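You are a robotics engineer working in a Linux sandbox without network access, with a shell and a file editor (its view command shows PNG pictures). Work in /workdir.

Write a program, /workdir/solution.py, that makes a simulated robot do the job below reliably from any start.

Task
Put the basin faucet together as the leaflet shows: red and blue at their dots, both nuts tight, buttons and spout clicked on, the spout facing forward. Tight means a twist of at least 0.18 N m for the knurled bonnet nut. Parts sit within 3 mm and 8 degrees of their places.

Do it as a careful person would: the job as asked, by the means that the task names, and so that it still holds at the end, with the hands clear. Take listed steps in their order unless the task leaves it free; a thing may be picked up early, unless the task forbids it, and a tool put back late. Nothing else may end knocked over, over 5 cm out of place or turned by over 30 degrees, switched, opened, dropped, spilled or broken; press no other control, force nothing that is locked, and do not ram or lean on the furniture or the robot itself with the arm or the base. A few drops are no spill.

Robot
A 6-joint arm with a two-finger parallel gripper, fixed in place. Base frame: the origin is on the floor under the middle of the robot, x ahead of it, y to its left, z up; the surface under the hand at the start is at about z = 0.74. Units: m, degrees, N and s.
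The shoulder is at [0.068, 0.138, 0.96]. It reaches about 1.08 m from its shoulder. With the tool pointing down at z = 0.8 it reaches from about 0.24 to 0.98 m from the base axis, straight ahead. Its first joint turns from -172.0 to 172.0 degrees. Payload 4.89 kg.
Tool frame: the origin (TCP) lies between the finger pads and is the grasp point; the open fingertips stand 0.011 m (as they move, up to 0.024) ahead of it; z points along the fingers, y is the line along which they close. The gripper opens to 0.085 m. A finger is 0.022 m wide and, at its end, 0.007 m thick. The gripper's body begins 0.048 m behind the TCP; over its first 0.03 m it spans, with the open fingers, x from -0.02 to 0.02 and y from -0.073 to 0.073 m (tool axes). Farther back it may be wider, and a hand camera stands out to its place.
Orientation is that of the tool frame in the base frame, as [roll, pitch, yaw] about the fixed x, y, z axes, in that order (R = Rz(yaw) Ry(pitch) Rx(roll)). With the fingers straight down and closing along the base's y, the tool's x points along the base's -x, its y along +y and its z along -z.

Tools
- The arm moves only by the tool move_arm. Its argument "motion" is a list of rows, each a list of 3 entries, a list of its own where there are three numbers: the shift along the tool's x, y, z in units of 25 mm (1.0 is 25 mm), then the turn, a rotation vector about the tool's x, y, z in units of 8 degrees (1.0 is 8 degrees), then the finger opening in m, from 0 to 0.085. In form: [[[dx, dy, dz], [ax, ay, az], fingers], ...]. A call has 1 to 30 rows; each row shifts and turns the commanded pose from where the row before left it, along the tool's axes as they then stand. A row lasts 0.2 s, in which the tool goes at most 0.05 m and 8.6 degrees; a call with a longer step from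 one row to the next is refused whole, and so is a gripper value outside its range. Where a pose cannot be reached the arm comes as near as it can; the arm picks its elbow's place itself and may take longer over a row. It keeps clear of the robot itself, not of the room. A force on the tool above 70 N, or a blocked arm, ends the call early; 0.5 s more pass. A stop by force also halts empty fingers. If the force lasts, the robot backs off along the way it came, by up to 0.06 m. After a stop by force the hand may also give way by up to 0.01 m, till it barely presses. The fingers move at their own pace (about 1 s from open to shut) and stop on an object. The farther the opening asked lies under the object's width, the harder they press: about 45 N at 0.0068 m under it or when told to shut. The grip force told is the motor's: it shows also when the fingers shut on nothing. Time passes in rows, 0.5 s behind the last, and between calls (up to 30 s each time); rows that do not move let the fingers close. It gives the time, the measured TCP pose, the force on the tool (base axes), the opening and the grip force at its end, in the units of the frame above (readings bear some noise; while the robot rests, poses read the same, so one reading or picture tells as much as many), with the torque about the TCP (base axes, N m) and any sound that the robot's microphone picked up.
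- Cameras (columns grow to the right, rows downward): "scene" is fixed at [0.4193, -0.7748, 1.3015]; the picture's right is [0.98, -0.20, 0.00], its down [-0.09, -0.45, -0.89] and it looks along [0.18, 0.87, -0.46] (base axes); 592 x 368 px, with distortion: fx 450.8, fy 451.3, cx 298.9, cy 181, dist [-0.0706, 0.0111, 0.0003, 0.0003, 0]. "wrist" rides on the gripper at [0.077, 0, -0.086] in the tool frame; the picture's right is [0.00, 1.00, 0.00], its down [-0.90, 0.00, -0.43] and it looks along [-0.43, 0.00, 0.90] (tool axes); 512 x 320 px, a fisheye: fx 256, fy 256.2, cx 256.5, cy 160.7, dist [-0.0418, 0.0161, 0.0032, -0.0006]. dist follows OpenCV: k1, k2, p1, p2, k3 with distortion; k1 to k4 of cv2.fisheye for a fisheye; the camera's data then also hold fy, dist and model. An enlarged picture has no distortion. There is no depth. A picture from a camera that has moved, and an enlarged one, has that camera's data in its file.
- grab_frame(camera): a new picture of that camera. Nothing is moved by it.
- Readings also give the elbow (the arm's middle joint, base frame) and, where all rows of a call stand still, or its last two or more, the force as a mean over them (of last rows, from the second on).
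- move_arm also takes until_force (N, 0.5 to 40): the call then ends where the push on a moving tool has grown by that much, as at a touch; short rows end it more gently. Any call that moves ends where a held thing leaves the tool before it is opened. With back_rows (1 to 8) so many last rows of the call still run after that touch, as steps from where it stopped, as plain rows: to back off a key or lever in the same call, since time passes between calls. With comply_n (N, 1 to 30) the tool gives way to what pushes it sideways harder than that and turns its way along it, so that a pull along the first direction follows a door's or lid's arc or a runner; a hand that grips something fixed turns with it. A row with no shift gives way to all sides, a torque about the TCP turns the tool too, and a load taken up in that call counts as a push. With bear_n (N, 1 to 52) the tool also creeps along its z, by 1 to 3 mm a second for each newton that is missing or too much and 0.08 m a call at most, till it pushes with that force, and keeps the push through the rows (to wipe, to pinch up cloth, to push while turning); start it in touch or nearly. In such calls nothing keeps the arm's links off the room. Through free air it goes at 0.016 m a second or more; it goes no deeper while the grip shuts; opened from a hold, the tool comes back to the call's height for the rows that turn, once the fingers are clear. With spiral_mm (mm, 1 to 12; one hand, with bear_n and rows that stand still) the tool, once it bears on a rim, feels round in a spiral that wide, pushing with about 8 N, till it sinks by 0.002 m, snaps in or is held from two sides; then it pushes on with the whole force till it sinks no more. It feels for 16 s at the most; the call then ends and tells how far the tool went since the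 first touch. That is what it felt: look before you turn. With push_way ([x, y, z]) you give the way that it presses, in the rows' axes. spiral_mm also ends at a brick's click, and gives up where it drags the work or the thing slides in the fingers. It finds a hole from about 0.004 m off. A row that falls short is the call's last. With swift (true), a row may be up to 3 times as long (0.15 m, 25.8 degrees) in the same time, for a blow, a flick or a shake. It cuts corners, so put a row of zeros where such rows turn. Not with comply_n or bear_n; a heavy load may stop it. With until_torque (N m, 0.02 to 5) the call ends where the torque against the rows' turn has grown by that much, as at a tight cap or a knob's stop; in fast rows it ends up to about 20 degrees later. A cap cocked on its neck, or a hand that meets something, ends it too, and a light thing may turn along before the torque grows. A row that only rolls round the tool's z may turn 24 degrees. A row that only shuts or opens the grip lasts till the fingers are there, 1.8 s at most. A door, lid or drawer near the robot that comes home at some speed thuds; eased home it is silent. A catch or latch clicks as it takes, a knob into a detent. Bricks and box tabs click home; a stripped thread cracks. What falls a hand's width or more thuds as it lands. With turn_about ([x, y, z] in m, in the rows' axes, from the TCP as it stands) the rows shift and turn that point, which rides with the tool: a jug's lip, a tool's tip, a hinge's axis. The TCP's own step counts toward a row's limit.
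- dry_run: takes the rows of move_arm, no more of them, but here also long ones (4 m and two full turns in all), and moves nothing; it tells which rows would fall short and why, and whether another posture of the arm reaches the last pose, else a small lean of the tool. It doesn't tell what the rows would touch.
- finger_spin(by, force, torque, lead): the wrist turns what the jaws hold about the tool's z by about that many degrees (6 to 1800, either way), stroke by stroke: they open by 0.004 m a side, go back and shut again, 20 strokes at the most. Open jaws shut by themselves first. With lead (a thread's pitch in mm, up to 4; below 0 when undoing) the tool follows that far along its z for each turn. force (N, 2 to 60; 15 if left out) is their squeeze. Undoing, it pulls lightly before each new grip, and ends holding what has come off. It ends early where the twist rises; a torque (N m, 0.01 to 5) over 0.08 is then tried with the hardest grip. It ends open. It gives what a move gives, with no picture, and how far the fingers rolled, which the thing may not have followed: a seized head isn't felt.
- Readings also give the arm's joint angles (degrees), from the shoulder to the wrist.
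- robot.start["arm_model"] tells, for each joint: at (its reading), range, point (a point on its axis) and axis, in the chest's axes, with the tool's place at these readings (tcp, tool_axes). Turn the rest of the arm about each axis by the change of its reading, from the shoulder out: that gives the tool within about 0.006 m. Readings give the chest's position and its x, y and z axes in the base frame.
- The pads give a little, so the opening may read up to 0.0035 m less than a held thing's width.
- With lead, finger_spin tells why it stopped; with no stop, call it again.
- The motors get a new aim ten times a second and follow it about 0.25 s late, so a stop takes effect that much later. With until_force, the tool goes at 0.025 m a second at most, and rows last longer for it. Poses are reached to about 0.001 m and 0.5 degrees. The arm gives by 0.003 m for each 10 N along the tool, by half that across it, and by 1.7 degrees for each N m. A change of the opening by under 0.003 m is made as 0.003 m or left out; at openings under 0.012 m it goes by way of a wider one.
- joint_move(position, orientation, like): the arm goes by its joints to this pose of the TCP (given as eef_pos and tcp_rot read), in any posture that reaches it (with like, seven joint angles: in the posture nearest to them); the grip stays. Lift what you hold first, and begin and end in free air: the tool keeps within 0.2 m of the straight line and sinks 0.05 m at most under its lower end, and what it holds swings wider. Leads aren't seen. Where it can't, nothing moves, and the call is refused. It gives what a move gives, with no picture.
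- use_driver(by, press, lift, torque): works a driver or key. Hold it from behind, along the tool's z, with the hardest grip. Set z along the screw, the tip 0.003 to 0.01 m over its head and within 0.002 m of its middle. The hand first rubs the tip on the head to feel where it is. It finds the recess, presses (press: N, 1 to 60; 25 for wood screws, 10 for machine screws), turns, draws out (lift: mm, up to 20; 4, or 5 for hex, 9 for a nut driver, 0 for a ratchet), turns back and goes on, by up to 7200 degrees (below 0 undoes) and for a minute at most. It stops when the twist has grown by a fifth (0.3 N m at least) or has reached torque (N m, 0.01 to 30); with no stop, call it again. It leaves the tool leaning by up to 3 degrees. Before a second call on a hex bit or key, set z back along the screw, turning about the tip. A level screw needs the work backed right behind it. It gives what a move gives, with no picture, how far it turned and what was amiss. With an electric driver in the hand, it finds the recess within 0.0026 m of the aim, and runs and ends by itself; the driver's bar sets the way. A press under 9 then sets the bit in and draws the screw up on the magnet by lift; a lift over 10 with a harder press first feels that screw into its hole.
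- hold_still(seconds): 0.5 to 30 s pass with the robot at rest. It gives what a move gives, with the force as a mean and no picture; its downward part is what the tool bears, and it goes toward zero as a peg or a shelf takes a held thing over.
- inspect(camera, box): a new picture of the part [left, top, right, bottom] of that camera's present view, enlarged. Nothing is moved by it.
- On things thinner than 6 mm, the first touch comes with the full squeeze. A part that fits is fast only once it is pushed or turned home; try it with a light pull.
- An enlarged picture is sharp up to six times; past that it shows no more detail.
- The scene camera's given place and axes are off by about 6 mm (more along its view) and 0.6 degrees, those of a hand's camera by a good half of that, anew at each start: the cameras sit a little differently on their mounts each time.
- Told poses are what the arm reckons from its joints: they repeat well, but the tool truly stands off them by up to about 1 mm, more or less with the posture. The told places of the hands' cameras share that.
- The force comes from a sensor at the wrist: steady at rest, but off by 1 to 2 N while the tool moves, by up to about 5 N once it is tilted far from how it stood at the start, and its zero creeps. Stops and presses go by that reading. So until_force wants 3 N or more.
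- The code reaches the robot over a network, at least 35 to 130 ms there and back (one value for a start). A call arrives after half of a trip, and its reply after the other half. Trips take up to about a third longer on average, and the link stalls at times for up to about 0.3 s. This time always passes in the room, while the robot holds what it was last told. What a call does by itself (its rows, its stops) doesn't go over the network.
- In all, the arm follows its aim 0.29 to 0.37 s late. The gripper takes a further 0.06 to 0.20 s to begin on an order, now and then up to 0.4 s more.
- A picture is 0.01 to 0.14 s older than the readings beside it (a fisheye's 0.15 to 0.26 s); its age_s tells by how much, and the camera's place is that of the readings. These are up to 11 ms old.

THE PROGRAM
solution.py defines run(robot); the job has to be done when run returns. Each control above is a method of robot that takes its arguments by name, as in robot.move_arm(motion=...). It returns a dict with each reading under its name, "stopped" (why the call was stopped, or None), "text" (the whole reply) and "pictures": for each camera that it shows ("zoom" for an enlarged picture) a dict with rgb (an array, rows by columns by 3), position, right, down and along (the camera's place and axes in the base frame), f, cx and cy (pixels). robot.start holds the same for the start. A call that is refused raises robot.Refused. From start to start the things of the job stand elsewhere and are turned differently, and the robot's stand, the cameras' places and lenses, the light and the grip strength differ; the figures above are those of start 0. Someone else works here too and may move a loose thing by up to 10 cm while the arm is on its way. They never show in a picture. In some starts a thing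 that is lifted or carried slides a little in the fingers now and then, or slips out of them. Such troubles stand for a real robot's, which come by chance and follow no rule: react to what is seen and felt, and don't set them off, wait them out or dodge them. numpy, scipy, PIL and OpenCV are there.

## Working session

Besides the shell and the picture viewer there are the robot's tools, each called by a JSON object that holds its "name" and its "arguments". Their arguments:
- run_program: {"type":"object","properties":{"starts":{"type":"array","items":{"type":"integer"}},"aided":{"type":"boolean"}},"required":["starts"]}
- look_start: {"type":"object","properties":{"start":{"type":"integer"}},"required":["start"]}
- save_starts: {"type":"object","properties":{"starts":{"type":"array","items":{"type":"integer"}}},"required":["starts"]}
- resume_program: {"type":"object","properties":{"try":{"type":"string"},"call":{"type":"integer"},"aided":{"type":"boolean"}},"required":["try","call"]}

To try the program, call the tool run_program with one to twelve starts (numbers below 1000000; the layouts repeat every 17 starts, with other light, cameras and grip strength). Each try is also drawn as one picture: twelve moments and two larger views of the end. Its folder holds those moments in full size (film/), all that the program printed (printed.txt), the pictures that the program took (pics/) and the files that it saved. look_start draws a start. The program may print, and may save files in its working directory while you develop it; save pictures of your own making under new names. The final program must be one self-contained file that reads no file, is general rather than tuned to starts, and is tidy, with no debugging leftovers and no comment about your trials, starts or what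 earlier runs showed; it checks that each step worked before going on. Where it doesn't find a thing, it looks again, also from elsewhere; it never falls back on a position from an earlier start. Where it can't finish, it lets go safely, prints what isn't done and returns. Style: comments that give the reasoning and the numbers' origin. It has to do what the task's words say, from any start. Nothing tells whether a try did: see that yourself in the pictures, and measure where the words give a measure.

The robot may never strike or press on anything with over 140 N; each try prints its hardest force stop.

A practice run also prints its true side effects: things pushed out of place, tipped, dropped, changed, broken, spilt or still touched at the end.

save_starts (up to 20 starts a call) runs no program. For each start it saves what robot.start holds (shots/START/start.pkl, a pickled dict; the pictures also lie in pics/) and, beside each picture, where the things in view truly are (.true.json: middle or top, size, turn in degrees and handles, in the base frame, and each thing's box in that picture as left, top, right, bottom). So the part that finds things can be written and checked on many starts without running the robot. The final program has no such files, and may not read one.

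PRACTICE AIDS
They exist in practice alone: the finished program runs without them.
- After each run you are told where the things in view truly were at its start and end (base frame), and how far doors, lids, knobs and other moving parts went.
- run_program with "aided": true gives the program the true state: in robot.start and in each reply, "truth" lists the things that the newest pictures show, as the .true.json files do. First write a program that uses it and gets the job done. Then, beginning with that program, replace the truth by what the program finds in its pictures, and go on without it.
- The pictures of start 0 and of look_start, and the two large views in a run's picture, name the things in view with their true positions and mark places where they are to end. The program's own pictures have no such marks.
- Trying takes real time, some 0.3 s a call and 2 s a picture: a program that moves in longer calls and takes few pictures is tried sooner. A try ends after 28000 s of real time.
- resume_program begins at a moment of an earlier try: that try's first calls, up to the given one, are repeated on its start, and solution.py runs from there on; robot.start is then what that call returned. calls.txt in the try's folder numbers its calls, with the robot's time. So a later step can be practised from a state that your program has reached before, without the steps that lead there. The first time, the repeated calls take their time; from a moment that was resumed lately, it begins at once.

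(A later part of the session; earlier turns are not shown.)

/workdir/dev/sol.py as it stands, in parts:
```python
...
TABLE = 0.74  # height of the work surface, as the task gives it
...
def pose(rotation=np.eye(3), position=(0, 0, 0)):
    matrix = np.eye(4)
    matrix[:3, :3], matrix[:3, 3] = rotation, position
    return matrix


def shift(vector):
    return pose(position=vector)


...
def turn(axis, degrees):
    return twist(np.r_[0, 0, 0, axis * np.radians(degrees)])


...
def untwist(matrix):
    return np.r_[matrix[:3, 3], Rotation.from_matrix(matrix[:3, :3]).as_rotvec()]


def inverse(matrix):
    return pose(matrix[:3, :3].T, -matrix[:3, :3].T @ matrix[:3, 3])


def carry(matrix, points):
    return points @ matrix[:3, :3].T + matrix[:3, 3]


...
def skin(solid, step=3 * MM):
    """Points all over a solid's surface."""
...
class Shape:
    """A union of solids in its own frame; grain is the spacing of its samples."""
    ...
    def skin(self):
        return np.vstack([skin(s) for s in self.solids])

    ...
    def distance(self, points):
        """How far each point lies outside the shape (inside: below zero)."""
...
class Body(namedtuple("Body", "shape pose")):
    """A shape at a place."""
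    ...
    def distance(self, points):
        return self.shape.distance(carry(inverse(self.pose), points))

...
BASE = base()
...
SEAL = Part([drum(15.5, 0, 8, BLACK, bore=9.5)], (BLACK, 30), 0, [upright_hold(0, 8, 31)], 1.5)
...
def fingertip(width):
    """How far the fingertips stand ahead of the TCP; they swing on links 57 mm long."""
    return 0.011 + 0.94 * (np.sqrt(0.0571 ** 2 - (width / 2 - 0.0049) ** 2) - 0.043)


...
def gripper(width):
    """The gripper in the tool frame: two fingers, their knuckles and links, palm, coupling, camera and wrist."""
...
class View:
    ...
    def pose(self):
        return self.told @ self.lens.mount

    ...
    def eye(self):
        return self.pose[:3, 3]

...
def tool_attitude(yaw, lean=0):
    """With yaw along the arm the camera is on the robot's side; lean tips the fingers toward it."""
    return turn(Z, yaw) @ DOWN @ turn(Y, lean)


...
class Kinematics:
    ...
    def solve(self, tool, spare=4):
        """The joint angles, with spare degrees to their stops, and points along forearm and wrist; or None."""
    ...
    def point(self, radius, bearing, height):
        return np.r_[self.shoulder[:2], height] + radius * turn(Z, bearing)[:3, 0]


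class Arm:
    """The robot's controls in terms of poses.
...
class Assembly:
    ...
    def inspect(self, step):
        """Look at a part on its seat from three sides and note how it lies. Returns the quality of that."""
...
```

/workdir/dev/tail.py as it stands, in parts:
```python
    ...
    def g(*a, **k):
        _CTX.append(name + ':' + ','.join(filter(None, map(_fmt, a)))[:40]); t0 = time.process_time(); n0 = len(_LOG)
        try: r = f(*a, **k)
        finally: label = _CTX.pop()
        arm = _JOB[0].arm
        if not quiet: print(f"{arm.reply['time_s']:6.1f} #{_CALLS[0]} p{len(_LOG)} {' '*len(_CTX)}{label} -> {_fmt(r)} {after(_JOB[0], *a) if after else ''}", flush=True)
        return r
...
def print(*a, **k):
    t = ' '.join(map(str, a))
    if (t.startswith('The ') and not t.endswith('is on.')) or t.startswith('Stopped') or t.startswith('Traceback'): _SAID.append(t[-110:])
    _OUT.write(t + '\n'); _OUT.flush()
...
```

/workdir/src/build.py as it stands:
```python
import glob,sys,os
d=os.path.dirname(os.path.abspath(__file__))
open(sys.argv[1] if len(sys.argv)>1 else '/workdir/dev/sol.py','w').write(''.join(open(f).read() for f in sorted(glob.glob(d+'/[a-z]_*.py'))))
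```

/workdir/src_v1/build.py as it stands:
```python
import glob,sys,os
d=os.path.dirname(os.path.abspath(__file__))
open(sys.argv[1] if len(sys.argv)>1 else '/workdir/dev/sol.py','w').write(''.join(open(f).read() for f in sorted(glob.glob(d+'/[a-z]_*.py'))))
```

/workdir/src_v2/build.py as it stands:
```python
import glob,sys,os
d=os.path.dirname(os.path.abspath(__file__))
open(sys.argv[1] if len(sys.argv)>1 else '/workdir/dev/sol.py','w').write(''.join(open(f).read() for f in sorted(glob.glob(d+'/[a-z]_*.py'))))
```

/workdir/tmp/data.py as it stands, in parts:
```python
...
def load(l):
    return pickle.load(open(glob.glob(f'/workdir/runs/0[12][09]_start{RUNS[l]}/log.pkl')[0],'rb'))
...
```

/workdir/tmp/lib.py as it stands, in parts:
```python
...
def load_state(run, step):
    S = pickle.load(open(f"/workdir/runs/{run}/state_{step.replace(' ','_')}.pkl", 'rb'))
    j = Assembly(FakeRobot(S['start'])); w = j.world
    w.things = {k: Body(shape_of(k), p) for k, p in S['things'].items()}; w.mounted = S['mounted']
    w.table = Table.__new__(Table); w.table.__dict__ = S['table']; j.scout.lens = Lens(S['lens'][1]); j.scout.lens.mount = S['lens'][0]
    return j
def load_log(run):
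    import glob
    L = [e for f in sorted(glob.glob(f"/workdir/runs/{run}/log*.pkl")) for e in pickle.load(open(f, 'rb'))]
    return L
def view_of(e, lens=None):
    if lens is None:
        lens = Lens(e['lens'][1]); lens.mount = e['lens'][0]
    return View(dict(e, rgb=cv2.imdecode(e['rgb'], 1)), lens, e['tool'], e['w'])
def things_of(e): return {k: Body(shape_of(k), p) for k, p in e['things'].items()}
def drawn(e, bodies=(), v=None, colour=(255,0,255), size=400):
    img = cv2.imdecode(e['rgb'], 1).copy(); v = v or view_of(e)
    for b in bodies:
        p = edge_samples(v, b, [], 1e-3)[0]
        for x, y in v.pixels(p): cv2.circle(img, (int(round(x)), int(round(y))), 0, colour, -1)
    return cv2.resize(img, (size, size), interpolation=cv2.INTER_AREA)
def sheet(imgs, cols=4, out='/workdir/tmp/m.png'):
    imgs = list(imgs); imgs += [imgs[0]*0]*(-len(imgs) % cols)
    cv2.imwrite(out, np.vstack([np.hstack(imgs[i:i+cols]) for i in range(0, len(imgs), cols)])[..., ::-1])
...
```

View /workdir/tmp/m.png

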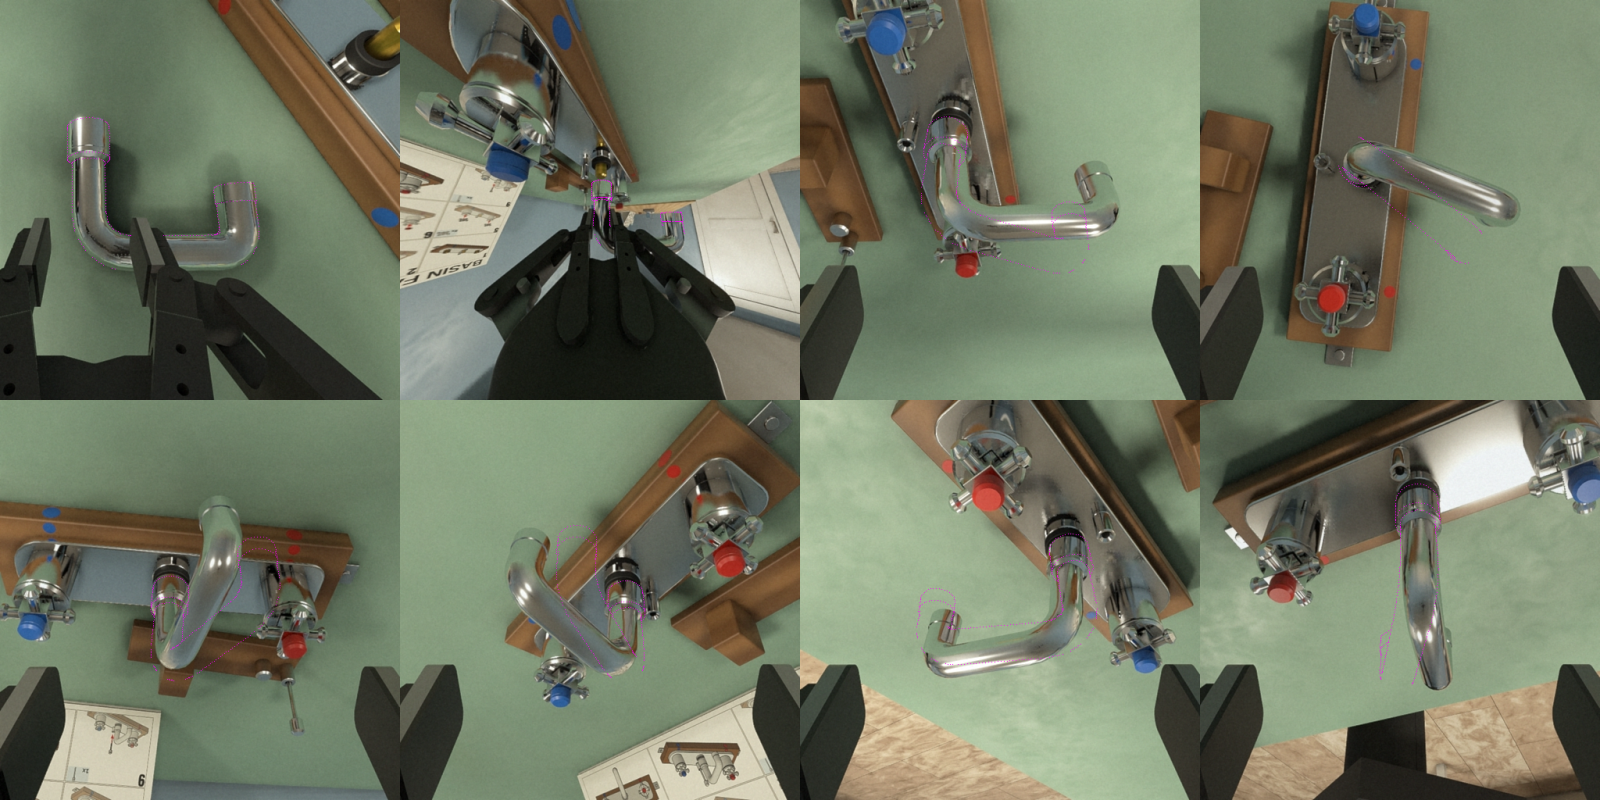

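```bash
cd /workdir && cat > tmp/t1.py <<'E'
exec(open('/workdir/tmp/lib.py').read())
L=load_log('026_start29')
ims=[]
for i in (125,127,130,137):
    e=L[i]; th=things_of(e); ims.append(drawn(e,[th['spout'],th['rest'],th['lift rod']]))
e=L[130]; th=things_of(e)
for far in (0,0.01,0.02,0.03,0.04,0.05):
    tool=e['tool']@shift(far*Z); g=Body(gripper(0.041),tool)
    print(far, f"tip {(tool[2,3]-TABLE-fingertip(0.0416))*1e3:.1f}", {k:round(g.distance(b.skin()).min()*1e3,1) for k,b in th.items() if g.distance(b.skin()).min()<0.03}, tool[:3,2])
L=load_log('026_start25')
for i in (82,83,84,106,107,108,109,61):
    e=L[i]; ims.append(drawn(e))
sheet(ims)
E
python3 tmp/t1.py
```

```text
0 tip 51.2 {'spout': np.float64(22.7)} [ 0.48  0.6  -0.64]
0.01 tip 44.8 {'base': np.float64(23.2), 'spout': np.float64(16.2)} [ 0.48  0.6  -0.64]
0.02 tip 38.4 {'base': np.float64(15.7), 'spout': np.float64(12.5), 'hot cover': np.float64(26.9), 'hot handle': np.float64(26.2)} [ 0.48  0.6  -0.64]
0.03 tip 32.1 {'base': np.float64(8.3), 'spout': np.float64(10.0), 'hot nut': np.float64(24.9), 'hot cover': np.float64(20.7), 'hot handle': np.float64(25.0)} [ 0.48  0.6  -0.64]
0.04 tip 25.7 {'base': np.float64(4.0), 'spout': np.float64(8.3), 'hot cartridge': np.float64(27.0), 'hot nut': np.float64(19.2), 'hot cover': np.float64(14.9), 'hot handle': np.float64(25.0)} [ 0.48  0.6  -0.64]
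0.05 tip 19.3 {'base': np.float64(4.0), 'spout': np.float64(7.3), 'hot cartridge': np.float64(22.3), 'hot nut': np.float64(14.6), 'hot cover': np.float64(10.1), 'hot handle': np.float64(25.0)} [ 0.48  0.6  -0.64]
```

View /workdir/tmp/m.png

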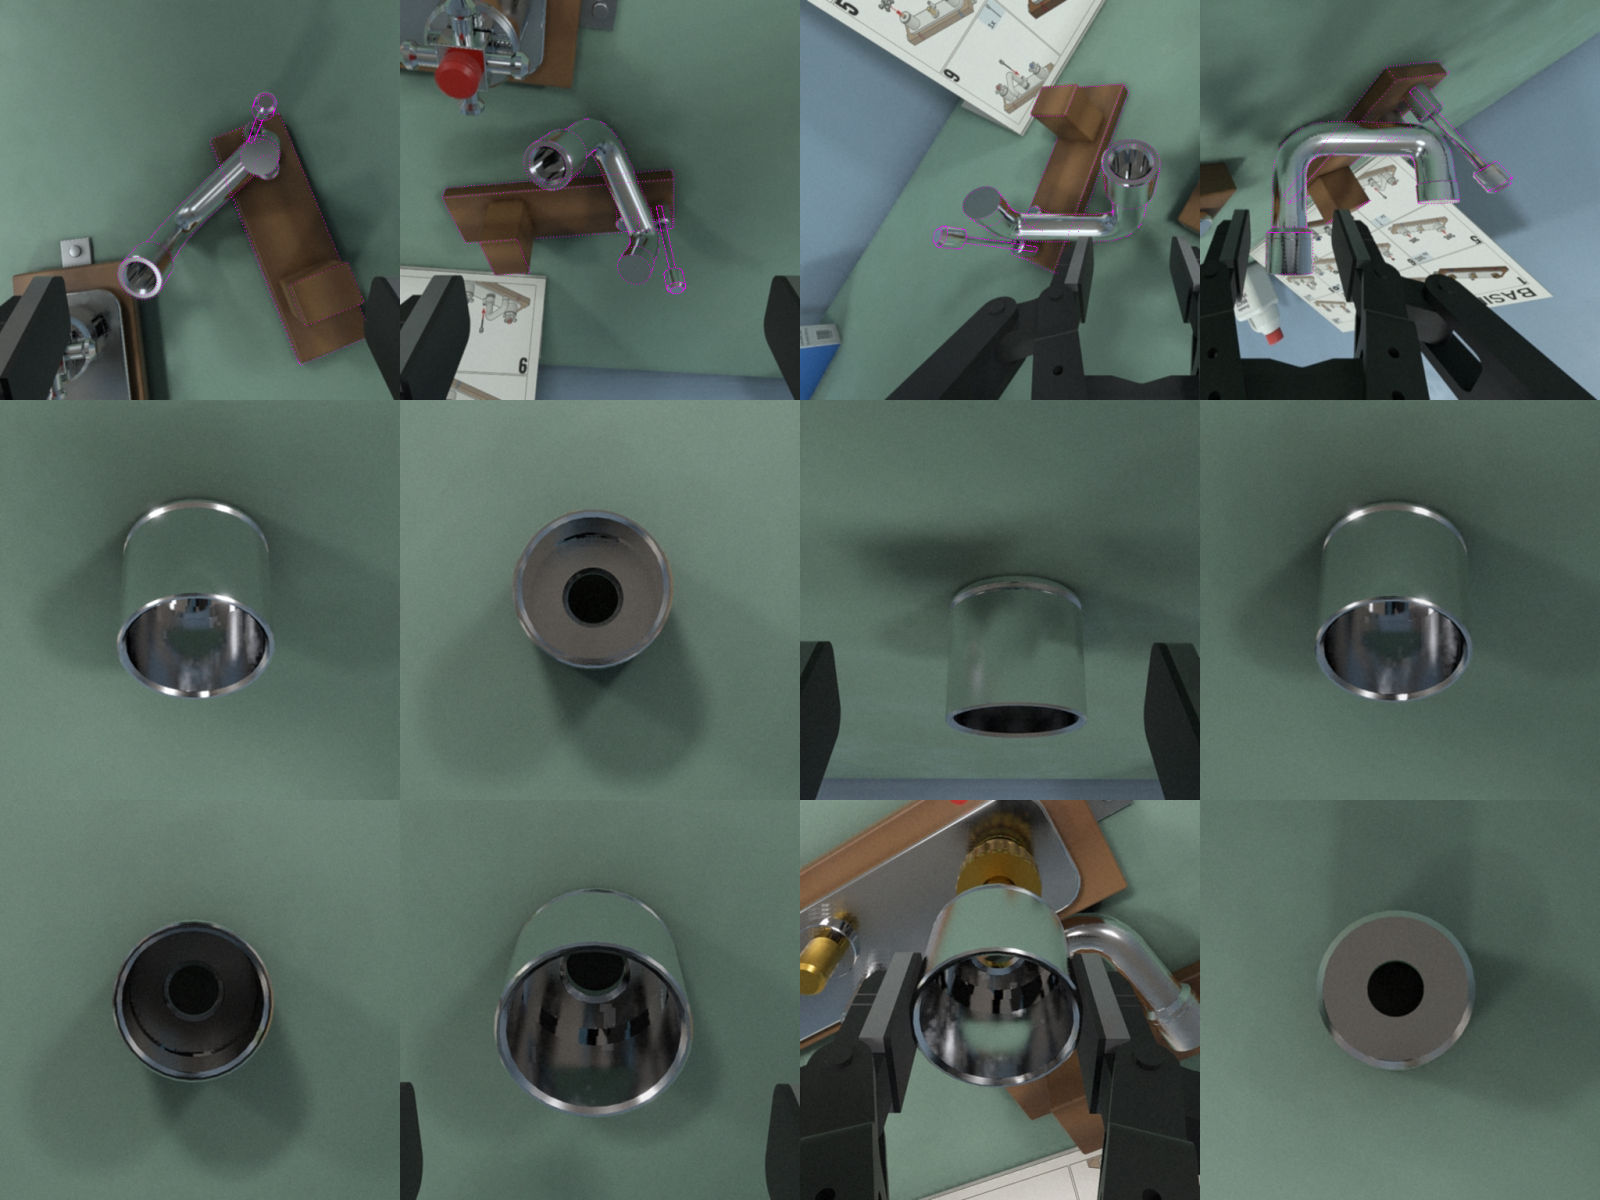

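```bash
cd /workdir && cat > solution.py <<'E'
import cv2
def run(robot):
    print(robot.start['text'][:900])
    r=robot.move_arm(motion=[[[0,0,0.04],[0,0,0],0.041]]*5, until_force=6); print(r['text'][:900])
    s=robot.grab_frame(camera='scene')['pictures']['scene']
    import numpy as np
    p=np.array(r['eef_pos'])-s['position']; u=s['cx']+s['f']*(p@s['right'])/(p@s['along']); v=s['cy']+s['f']*(p@s['down'])/(p@s['along'])
    z=robot.inspect(camera='scene',box=[int(u-90),int(v-90),int(u+60),int(v+40)])['pictures']['zoom']['rgb']
    w=robot.grab_frame(camera='wrist')['pictures']['wrist']['rgb']
    cv2.imwrite('a.png',np.hstack([cv2.resize(x,(x.shape[1]*500//x.shape[0],500)) for x in (s['rgb'],z,w)])[...,::-1])
E
```

```text
(no output)
```

{"name": "resume_program", "arguments": {"try": "026_start29", "call": 546}}

```text
start 29: the program ran to its end; ended at 1354 s after 4 calls; force stops 0; side effects: none; picture: runs/027_start29/film.png
truly, at the start (base frame, m): red valve cartridge middle [0.531, 0.654, 0.77], turned -174.0 degrees; chrome valve cover middle [0.048, 0.485, 0.76], turned -62.0 degrees; cross handle middle [0.073, 0.617, 0.748], turned 165.0 degrees; blue valve cartridge middle [0.194, 0.549, 0.77], turned -105.0 degrees; chrome valve cover middle [0.63, 0.69, 0.76], turned -134.0 degrees; cross handle middle [0.723, 0.678, 0.748], turned -143.0 degrees; black spout seal middle [0.645, 0.388, 0.744], turned -7.0 degrees; drain lift rod middle [0.216, 0.714, 0.793], turned 7.0 degrees; knurled bonnet nut middle [0.188, 0.435, 0.748], turned -150.0 degrees; red index button middle [0.198, 0.491, 0.746], turned 149.0 degrees; knurled bonnet nut middle [0.808, 0.546, 0.748], turned 164.0 degrees; blue index button middle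 [0.643, 0.535, 0.746], turned -4.0 degrees; faucet spout middle [0.262, 0.666, 0.796], turned 30.0 degrees; spout rest middle [0.301, 0.723, 0.768], turned 6.0 degrees
truly, at the end (base frame, m): chrome valve cover middle [0.529, 0.518, 0.79], turned -100.0 degrees; cross handle middle [0.528, 0.518, 0.821], turned 82.0 degrees; chrome valve cover middle [0.33, 0.546, 0.79], turned -142.0 degrees; cross handle middle [0.33, 0.546, 0.821], turned -96.0 degrees; black spout seal middle [0.428, 0.526, 0.779], turned 11.0 degrees; drain lift rod middle [0.216, 0.714, 0.793], turned 7.0 degrees; red index button middle [0.33, 0.546, 0.835], turned 141.0 degrees; blue index button middle [0.528, 0.519, 0.835], turned 17.0 degrees; faucet spout middle [0.262, 0.666, 0.796], turned 30.0 degrees; spout rest middle [0.301, 0.723, 0.768], turned 6.0 degrees; leaflet middle [0.545, 0.898, 0.873], turned -7.0 degrees
time_s: 1352.3
eef_pos: [0.2664, 0.6121, 0.7877]
tcp_rot: [-145.0, -39.0, 3.0]
ft_force: [0.0, 0.2, 3.0]
wrist_torque: [-0.22, 0.22, 0.01]
grip_width: 0.0416
finger_force: 0.0
joint angles: [62.8, 47.2, 0.0, 121.1, 218.1, 99.0, -137.2]
elbow: [0.196, 0.2799, 1.2489]
joints allow a turn about the tool's z of: [310.0, -30.0]
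chest position: [-0.0001, -0.0002, 0.9601]
chest axes: [[1.0, 0.0, 0.0], [0.0, 1.0, 0.0], [0.0, 0.0, 1.0]]
stopped in row 13: the force on the tool changed by as much as was asked; the commanded pose now lies on the row's line, as far along as the tool got
time_s: 1353.8
eef_pos: [0.2663, 0.612, 0.7877]
tcp_rot: [-145.0, -39.0, 3.0]
ft_force: [0.2, -0.2, 3.5]
wrist_torque: [-0.28, 0.25, 0.01]
grip_width: 0.0416
finger_force: 0.0
joint angles: [62.8, 47.1, 0.0, 121.1, 218.1, 99.0, -137.2]
elbow: [0.196, 0.2799, 1.2489]
joints allow a turn about the tool's z of: [310.0, -30.0]
chest position: [-0.0001, -0.0002, 0.9601]
chest axes: [[1.0, 0.0, 0.0], [0.0, 1.0, 0.0], [0.0, 0.0, 1.0]]
stopped in row 5: the force on the tool changed by as much as was asked; the commanded pose now lies on the row's line, as far along as the tool got
```

View /workdir/runs/027_start29/a.png

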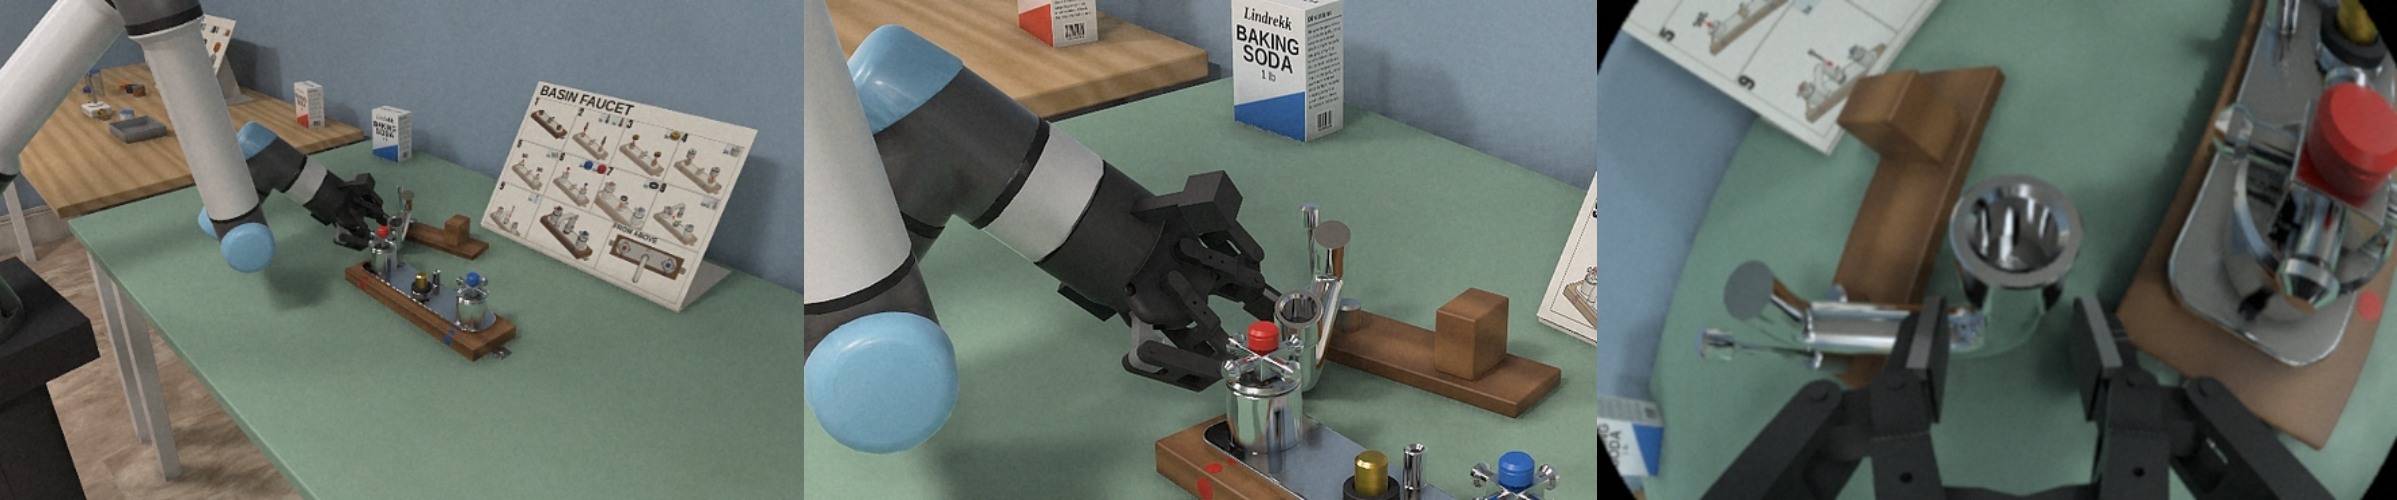

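```bash
cd /workdir && cat > tmp/t1.py <<'E'
exec(open('/workdir/tmp/lib.py').read())
L=load_log('026_start29')
e=L[130]; th=things_of(e)
tool=pose(Rotation.from_euler('xyz',[-145,-39,3],degrees=True).as_matrix(),[0.2664, 0.6121, 0.7877]); g=gripper(0.041)
print(tool)
for k,b in th.items():
    P=carry(inverse(tool),b.skin()); d=g.distance(P)
    if d.min()<0.03: print(k,round(d.min()*1e3,1),P[d.argmin()]*1e3, carry(inverse(b.pose),b.skin()[d.argmin()])*1e3)
E
python3 tmp/t1.py
```

```text
[[ 0.78  0.4   0.48  0.27]
 [ 0.04 -0.8   0.6   0.61]
 [ 0.63 -0.45 -0.64  0.79]
 [ 0.    0.    0.    1.  ]]
base 4.9 [-2.27 32.86 18.26] [-150.    44.5   20. ]
spout 9.1 [  9.11 -11.37  21.93] [11.3   0.   44.15]
hot cartridge 26.0 [ 39.73  74.03 -14.14] [ 1.4  -9.8  13.22]
hot nut 18.2 [ 34.36  70.97 -18.95] [  2.91 -17.46   4.8 ]
hot cover 13.9 [ 30.11  69.93 -20.27] [  4.29 -21.47  17.63]
hot handle 24.3 [ 44.27  51.79 -41.09] [  0.79 -28.4    5.63]
```

```bash
cd /workdir && cat > solution.py <<'E'
import cv2, numpy as np
def run(robot):
    a=robot.hold_still(seconds=0.5)
    r=robot.move_arm(motion=[[[0,0,0.04],[0,0,0],0.041]]*4+[[[0,0,0],[0,0,0],0.041]]*4)
    F=np.subtract(r['ft_force'],a['ft_force']); T=np.subtract(r['wrist_torque'],a['wrist_torque']); print(F,T,np.cross(F,T)/(F@F),r['eef_pos'],r['grip_width'],r['finger_force'])
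    z=robot.inspect(camera='wrist',box=[270,140,430,300])['pictures']['zoom']
    import pickle; pickle.dump((z,r['eef_pos'],r['tcp_rot']),open('z.pkl','wb'))
E
```

```text
(no output)
```

{"name": "resume_program", "arguments": {"try": "026_start29", "call": 546}}

```text
start 29: the program ran to its end; ended at 1356 s after 3 calls; force stops 0; side effects: none; picture: runs/028_start29/film.png
truly, at the start (base frame, m): red valve cartridge middle [0.531, 0.654, 0.77], turned -174.0 degrees; chrome valve cover middle [0.048, 0.485, 0.76], turned -62.0 degrees; cross handle middle [0.073, 0.617, 0.748], turned 165.0 degrees; blue valve cartridge middle [0.194, 0.549, 0.77], turned -105.0 degrees; chrome valve cover middle [0.63, 0.69, 0.76], turned -134.0 degrees; cross handle middle [0.723, 0.678, 0.748], turned -143.0 degrees; black spout seal middle [0.645, 0.388, 0.744], turned -7.0 degrees; drain lift rod middle [0.216, 0.714, 0.793], turned 7.0 degrees; knurled bonnet nut middle [0.188, 0.435, 0.748], turned -150.0 degrees; red index button middle [0.198, 0.491, 0.746], turned 149.0 degrees; knurled bonnet nut middle [0.808, 0.546, 0.748], turned 164.0 degrees; blue index button middle [0.643, 0.535, 0.746], turned -4.0 degrees; faucet spout middle [0.262, 0.666, 0.796], turned 30.0 degrees; spout rest middle [0.301, 0.723, 0.768], turned 6.0 degrees
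truly, at the end (base frame, m): chrome valve cover middle [0.529, 0.518, 0.79], turned -100.0 degrees; cross handle middle [0.528, 0.518, 0.821], turned 82.0 degrees; chrome valve cover middle [0.33, 0.546, 0.79], turned -142.0 degrees; cross handle middle [0.33, 0.546, 0.821], turned -96.0 degrees; black spout seal middle [0.428, 0.526, 0.779], turned 11.0 degrees; drain lift rod middle [0.216, 0.714, 0.793], turned 7.0 degrees; red index button middle [0.33, 0.546, 0.835], turned 141.0 degrees; blue index button middle [0.528, 0.519, 0.835], turned 17.0 degrees; faucet spout middle [0.262, 0.666, 0.796], turned 30.0 degrees; spout rest middle [0.301, 0.723, 0.768], turned 6.0 degrees; leaflet middle [0.545, 0.898, 0.873], turned -7.0 degrees
[-6.  -4.6  7.9] [-0.28  0.06 -0.18] [ 0.00296061 -0.02753199 -0.01378272] [0.2663, 0.6124, 0.7876] 0.042 0.0
```

```bash
cd /workdir && cat > tmp/t1.py <<'E'
exec(open('/workdir/tmp/lib.py').read())
L=load_log('026_start29'); e=L[130]; th=things_of(e)
z,p,r=pickle.load(open('/workdir/runs/028_start29/z.pkl','rb'))
tool=pose(Rotation.from_euler('xyz',r,degrees=True).as_matrix(),p)
board=Body(Shape([s._replace(rims=(0,1)) for s in BASE.solids[:3]],0.7),th['base'].pose)
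E=dict(z,rgb=cv2.imencode('.png',z['rgb'])[1],tool=tool,w=0.042,lens=e['lens'])
v=view_of(E); v.hand=Body(SEAL,np.eye(4))
ims=[drawn(E,[board,Body(Shape(gripper(0.042).solids[:6],0.7),tool)],v,size=780)]
for i in (8,10,12): 
    x=dict(L[i],lens=e['lens']); ims.append(drawn(x,[board],size=780))
sheet(ims,2)
E
python3 tmp/t1.py
```

```text
(no output)
```

View /workdir/tmp/m.png

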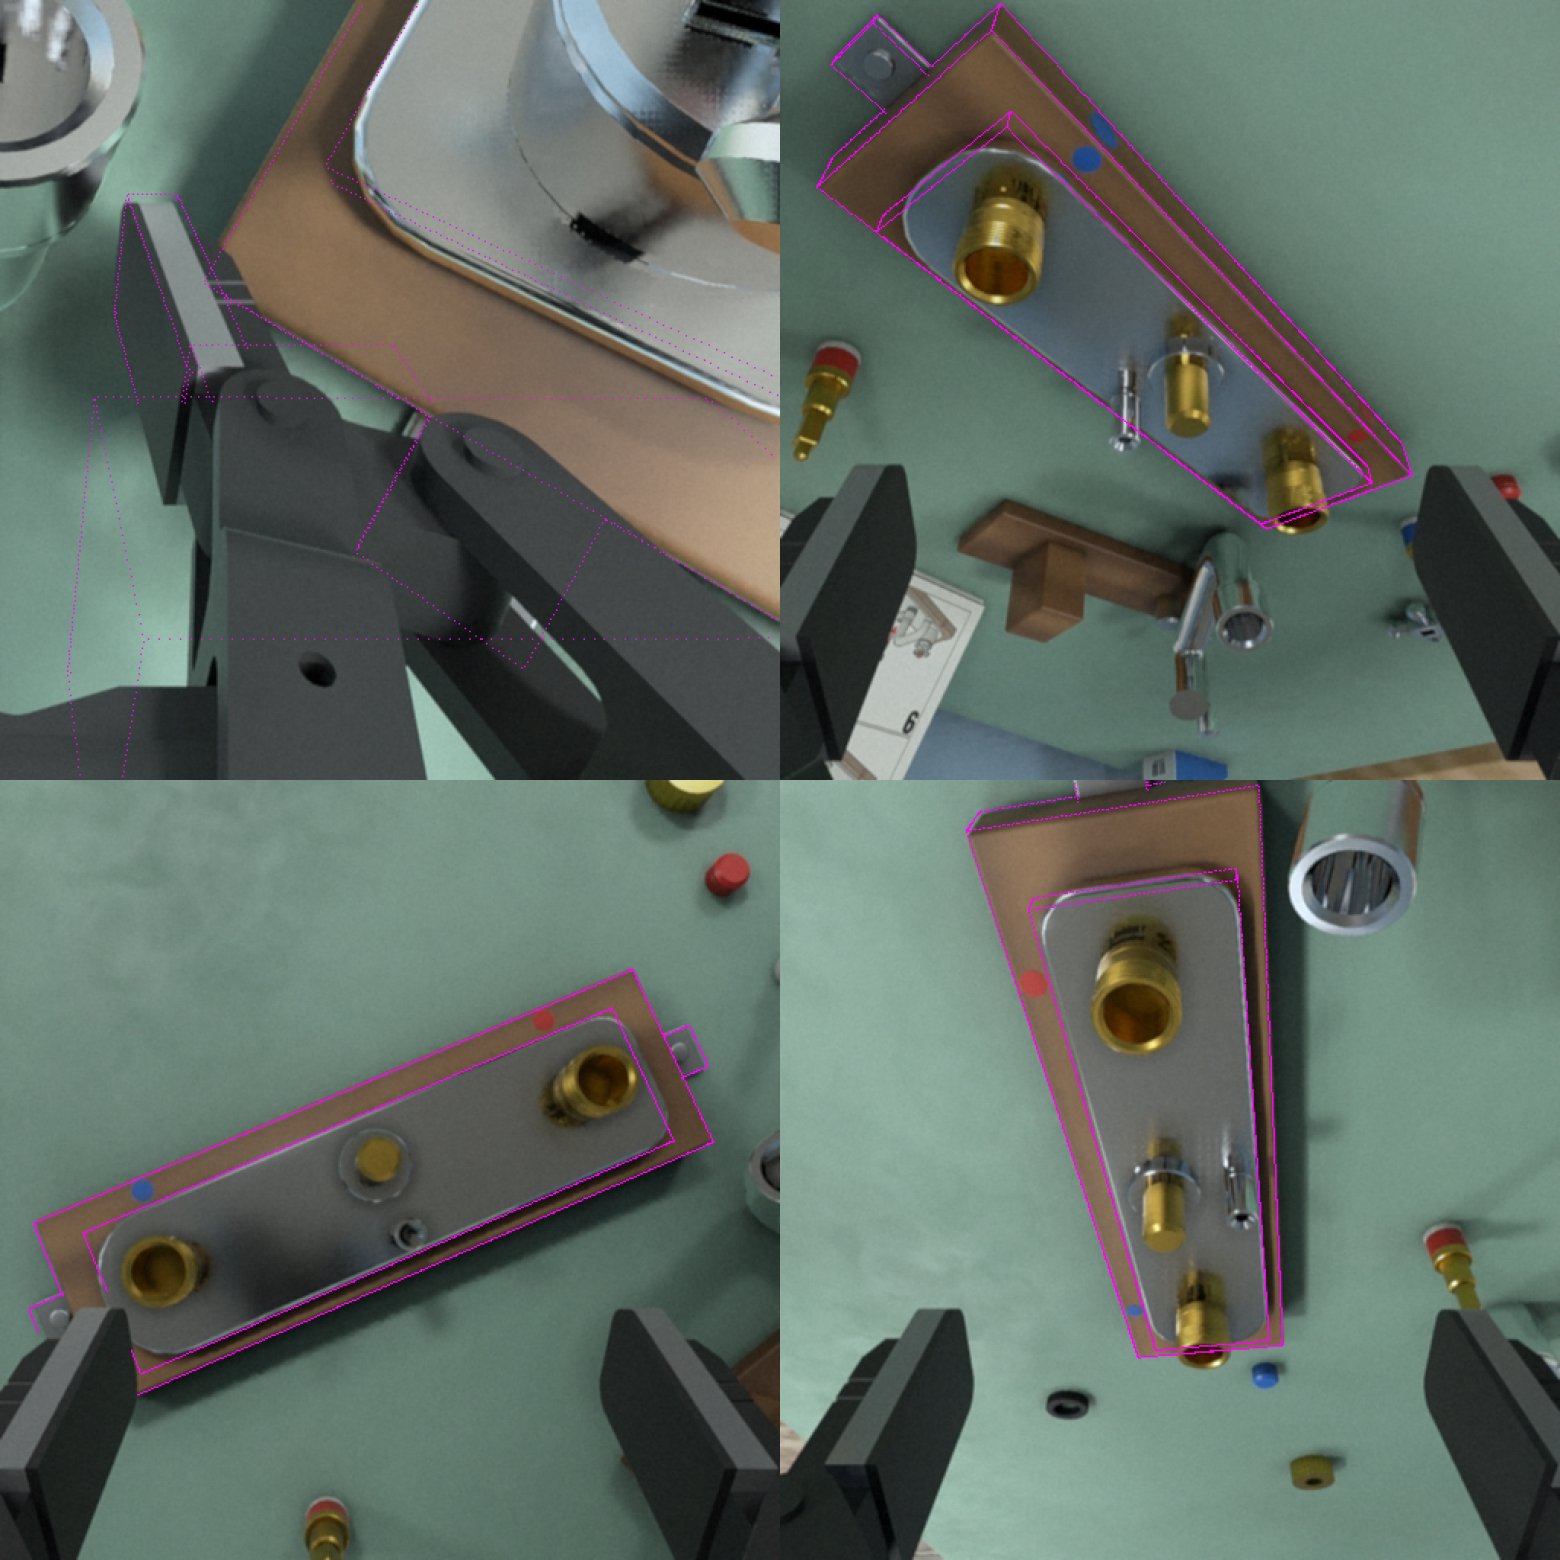

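```bash
cd /workdir && sed -n 165,175p runs/026_start25/calls.txt; cat > solution.py <<'E'
def run(robot):
    print(robot.start['text'][:900])
    r=robot.move_arm(motion=[[[0,0,0],[0,0,0],0.054]]*5); print(r['text'][:400])
E
cat > tmp/t1.py <<'E'
exec(open('/workdir/tmp/lib.py').read())
L=load_log('026_start25'); j=load_state('026_start25','hot nut')
for i in (40,41,42,43):
    e=L[i]; print(e['tool'][:3,3]*1e3, untwist(e['tool'])[3:], j.arm.kinematics.solve(e['tool'],0)[0])
print(j.arm.kinematics.ranges, j.arm.kinematics.shoulder)
E
python3 tmp/t1.py
```

```text
165 350.3 s inspect
166 353.5 s move_arm
167 354.5 s hold_still
168 354.6 s inspect
169 360.8 s move_arm
170 361.8 s hold_still
171 361.9 s inspect
172 365.2 s move_arm
173 367.2 s move_arm
174 370.5 s move_arm
175 375.1 s move_arm
[ 40.8 356.6 906.6] [-0.71  2.72  0.12] [ 81.78 -12.02 143.96 144.13 105.33  51.01]
[183.9 414.  936.1] [ 0.34 -2.6   0.09] [ 46.29   7.58 111.6   92.99  75.04  27.69]
[135.5 400.7 817.3] [-0.82  3.03  0.  ] [ 60.17   8.17 136.91 145.17  90.05  29.97]
[363.6 604.9 872.5] [ 0.83 -3.03  0.01] [ 51.98  32.6   88.62 121.05  90.15  21.28]
[[-170.  170.]
 [ -95.  112.]
 [   8.  164.]
 [ -66.  273.]
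 [  20.  160.]
 [-175.  175.]] [0.06 0.   0.96]
```

{"name": "resume_program", "arguments": {"try": "026_start25", "call": 169}}

```text
start 25: the program ran to its end; ended at 362 s after 1 calls; force stops 0; side effects: none; picture: runs/029_start25/film.png
truly, at the start (base frame, m): red valve cartridge middle [0.511, 0.659, 0.77], turned -120.0 degrees; chrome valve cover middle [0.147, 0.669, 0.76], turned -174.0 degrees; cross handle middle [0.185, 0.832, 0.748], turned 28.0 degrees; blue valve cartridge middle [0.15, 0.604, 0.77], turned -75.0 degrees; chrome valve cover middle [0.609, 0.436, 0.76], turned 71.0 degrees; cross handle middle [0.729, 0.672, 0.748], turned -9.0 degrees; black spout seal middle [0.557, 0.736, 0.744], turned -165.0 degrees; drain lift rod middle [0.248, 0.743, 0.793], turned 1.0 degrees; knurled bonnet nut middle [0.127, 0.393, 0.748], turned -39.0 degrees; red index button middle [0.223, 0.506, 0.746], turned -76.0 degrees; knurled bonnet nut middle [0.68, 0.579, 0.748], turned -96.0 degrees; blue index button middle [0.635, 0.684, 0.746], turned -12.0 degrees; faucet spout middle [0.36, 0.695, 0.76], turned -78.0 degrees
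truly, at the end (base frame, m): red valve cartridge middle [0.349, 0.594, 0.806], turned -88.0 degrees; chrome valve cover middle [0.147, 0.669, 0.76], turned -174.0 degrees; cross handle middle [0.185, 0.832, 0.748], turned 28.0 degrees; blue valve cartridge middle [0.549, 0.596, 0.806], turned -89.0 degrees; chrome valve cover middle [0.609, 0.436, 0.76], turned 71.0 degrees; cross handle middle [0.729, 0.672, 0.748], turned -9.0 degrees; black spout seal middle [0.557, 0.736, 0.744], turned -165.0 degrees; drain lift rod middle [0.248, 0.743, 0.793], turned 1.0 degrees; knurled bonnet nut middle [0.127, 0.393, 0.748], turned -39.0 degrees; red index button middle [0.223, 0.506, 0.746], turned -76.0 degrees; knurled bonnet nut middle [0.68, 0.579, 0.748], turned -96.0 degrees; blue index button middle [0.635, 0.684, 0.746], turned -12.0 degrees; faucet spout middle [0.36, 0.695, 0.76], turned -78.0 degrees; spout rest middle [0.332, 0.745, 0.768], turned 1.0 degrees
time_s: 360.8
eef_pos: [0.1355, 0.4008, 0.8175]
tcp_rot: [180.0, 0.1, -149.8]
ft_force: [0.6, -1.1, 0.2]
mean force: [0.57, -0.65, -0.11]
wrist_torque: [0.17, 0.11, 0.0]
grip_width: 0.054
finger_force: 0.1
joint angles: [60.2, 8.2, 0.0, 136.9, 145.1, 90.1, 30.0]
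elbow: [0.0837, 0.0561, 1.381]
joints allow a turn about the tool's z of: [140.0, -200.0]
chest position: [-0.0, 0.0001, 0.9599]
chest axes: [[1.0, 0.0, 0.0], [0.0, 1.0, 0.0], [0.0, 0.0, 1.0]]
time_s: 362.4
eef_pos: [0.1355, 0.4008, 0.8174]
tcp_rot: [180.0, 0.1, -149.8]
ft_force: [0.5, -1.1, 0.2]
mean force: [0.61, -1.02, 0.15]
wrist_torque: [0.16, 0.09, 0.0]
grip_width: 0.054
finger_force: 0.0
joint angles: [60.2, 8.2, 0.0, 136.9, 145.1, 90.1, 30.0]
elbow: [0.0837, 0.0561, 1.381]
joints allow a turn about the tool's z of: [140.0, -200.0]
chest position: [-0.0, 0.0001, 0.9599]
chest axe
```

```bash
cd /workdir && cat > solution.py <<'E'
def run(robot):
    print(robot.start['text'][:1200]); print(robot.start.keys())
    r=robot.dry_run(motion=[[[0,0,0],[0,0,0],0.085],[[0,0,-2],[0,0,0],0.085],[[4,0,0],[0,0,0],0.085]]); print(r)
E
```

```text
(no output)
```

{"name": "resume_program", "arguments": {"try": "026_start25", "call": 163}}

```text
start 25: the program ran to its end; ended at 349 s after 1 calls; force stops 0; side effects: none; picture: runs/030_start25/film.png
truly, at the start (base frame, m): red valve cartridge middle [0.511, 0.659, 0.77], turned -120.0 degrees; chrome valve cover middle [0.147, 0.669, 0.76], turned -174.0 degrees; cross handle middle [0.185, 0.832, 0.748], turned 28.0 degrees; blue valve cartridge middle [0.15, 0.604, 0.77], turned -75.0 degrees; chrome valve cover middle [0.609, 0.436, 0.76], turned 71.0 degrees; cross handle middle [0.729, 0.672, 0.748], turned -9.0 degrees; black spout seal middle [0.557, 0.736, 0.744], turned -165.0 degrees; drain lift rod middle [0.248, 0.743, 0.793], turned 1.0 degrees; knurled bonnet nut middle [0.127, 0.393, 0.748], turned -39.0 degrees; red index button middle [0.223, 0.506, 0.746], turned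 -76.0 degrees; knurled bonnet nut middle [0.68, 0.579, 0.748], turned -96.0 degrees; blue index button middle [0.635, 0.684, 0.746], turned -12.0 degrees; faucet spout middle [0.36, 0.695, 0.76], turned -78.0 degrees
truly, at the end (base frame, m): red valve cartridge middle [0.349, 0.594, 0.806], turned -88.0 degrees; chrome valve cover middle [0.147, 0.669, 0.76], turned -174.0 degrees; cross handle middle [0.185, 0.832, 0.748], turned 28.0 degrees; blue valve cartridge middle [0.549, 0.596, 0.806], turned -89.0 degrees; chrome valve cover middle [0.609, 0.436, 0.76], turned 71.0 degrees; cross handle middle [0.729, 0.672, 0.748], turned -9.0 degrees; black spout seal middle [0.557, 0.736, 0.744], turned -165.0 degrees; drain lift rod middle [0.248, 0.743, 0.793], turned 1.0 degrees; knurled bonnet nut middle [0.127, 0.393, 0.748], turned -39.0 degrees; red index button middle [0.223, 0.506, 0.746], turned -76.0 degrees; knurled bonnet nut middle [0.68, 0.579, 0.748], turned -96.0 degrees; blue index button middle [0.635, 0.684, 0.746], turned -12.0 degrees; faucet spout middle [0.36, 0.695, 0.76], turned -78.0 degrees
time_s: 349.3
eef_pos: [0.041, 0.3565, 0.9065]
tcp_rot: [179.9, 19.6, -150.9]
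ft_force: [2.9, 0.2, -0.1]
wrist_torque: [-0.01, 0.44, 0.07]
grip_width: 0.0853
finger_force: 0.1
joint angles: [81.8, -12.0, 0.0, 144.0, 144.2, 105.4, 51.0]
elbow: [0.04, -0.0861, 1.3759]
out of reach, approached as far as the arm can: row 17 (row 17: the arm would meet the robot's body; short by 0.024 m and 1.0 degrees)
joints allow a turn about the tool's z of: [120.0, -220.0]
chest position: [-0.0, 0.0001, 0.9599]
chest axes: [[1.0, 0.0, 0.0], [0.0, 1.0, -0.0001], [0.0, 0.0001, 1.0]]
dict_keys(['stopped', 'text', 'time_s', 'eef_pos', 'tcp_rot', 'ft_force', 'wrist_torque', 'grip_width', 'finger_force', 'joint angles', 'elbow', 'out of reach, approached as far as the arm can', "joints allow a turn about the tool's z of", 'chest position', 'chest axes', 'pictures', 'arm_model'])
{'stopped': None, 'text': "would fall short: row 2, 3 (row 2: the arm would meet the robot's body; short by 0.05 m and 0.0 degrees; no clear posture reaches the last pose from here; it does with the tool turned by [-25.0, -14.0, -10.0] degrees about the base axes)", 'would fall short': "row 2, 3 (row 2: the arm would meet the robot's body; short by 0.05 m and 0.0 degrees; no clear posture reaches the last pose from here; it does with the tool turned by [-25.0, -14.0, -10.0] degrees about the base axes)", 'pictures': {}}
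```

```bash
cd /workdir && python3 src/build.py && cat dev/sol.py > solution.py && cat >> solution.py <<'E'
def run(robot):
    import pickle
    arm=Arm(robot); k=arm.kinematics; R=np.random.default_rng(1); out=[]
    while len(out)<900:
        b=R.uniform(-50,110); r=R.uniform(0.15,0.55); z=R.uniform(0.75,1.1)
        tool=shift(k.point(r,b,z))@turn(Z,R.uniform(0,360))@turn(X,R.uniform(0,62))@tool_attitude(R.uniform(0,360))
        s=k.solve(tool)
        if s is None or s[0][2]<115: continue
        m=untwist(inverse(arm.tool)@tool)
        t=robot.dry_run(motion=[[(m[:3]/0.025).tolist(),(np.degrees(m[3:])/8).tolist(),0.085]])
        out.append((tool,s[0],s[1],t.get('would fall short')))
    pickle.dump(out,open('dry.pkl','wb'))
    print(sum(o[3] is not None for o in out))
E
```

```text
(no output)
```

{"name": "run_program", "arguments": {"starts": [25], "aided": true}}

```text
start 25: the program ran to its end; ended at 37 s after 900 calls; force stops 0; side effects: none; picture: runs/031_start25/film.png
truly, at the start (base frame, m): red valve cartridge middle [0.511, 0.659, 0.77], turned -120.0 degrees; chrome valve cover middle [0.147, 0.669, 0.76], turned -174.0 degrees; cross handle middle [0.185, 0.832, 0.748], turned 28.0 degrees; blue valve cartridge middle [0.15, 0.604, 0.77], turned -75.0 degrees; chrome valve cover middle [0.609, 0.436, 0.76], turned 71.0 degrees; cross handle middle [0.729, 0.672, 0.748], turned -9.0 degrees; black spout seal middle [0.557, 0.736, 0.744], turned -165.0 degrees; drain lift rod middle [0.248, 0.743, 0.793], turned 1.0 degrees; knurled bonnet nut middle [0.127, 0.393, 0.748], turned -39.0 degrees; red index button middle [0.223, 0.506, 0.746], turned -76.0 degrees; knurled bonnet nut middle [0.68, 0.579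, 0.748], turned -96.0 degrees; blue index button middle [0.635, 0.684, 0.746], turned -12.0 degrees; faucet spout middle [0.36, 0.695, 0.76], turned -78.0 degrees
truly, at the end (base frame, m): red valve cartridge middle [0.511, 0.659, 0.77], turned -120.0 degrees; chrome valve cover middle [0.147, 0.669, 0.76], turned -174.0 degrees; cross handle middle [0.185, 0.832, 0.748], turned 28.0 degrees; blue valve cartridge middle [0.15, 0.604, 0.77], turned -75.0 degrees; chrome valve cover middle [0.609, 0.436, 0.76], turned 71.0 degrees; cross handle middle [0.729, 0.672, 0.748], turned -9.0 degrees; black spout seal middle [0.557, 0.736, 0.744], turned -165.0 degrees; drain lift rod middle [0.248, 0.743, 0.793], turned 1.0 degrees; knurled bonnet nut middle [0.127, 0.393, 0.748], turned -39.0 degrees; red index button middle [0.223, 0.506, 0.746], turned -76.0 degrees; knurled bonnet nut middle [0.68, 0.579, 0.748], turned -96.0 degrees; blue index button middle [0.635, 0.684, 0.746], turned -12.0 degrees; faucet spout middle [0.36, 0.695, 0.76], turned -78.0 degrees
198
```

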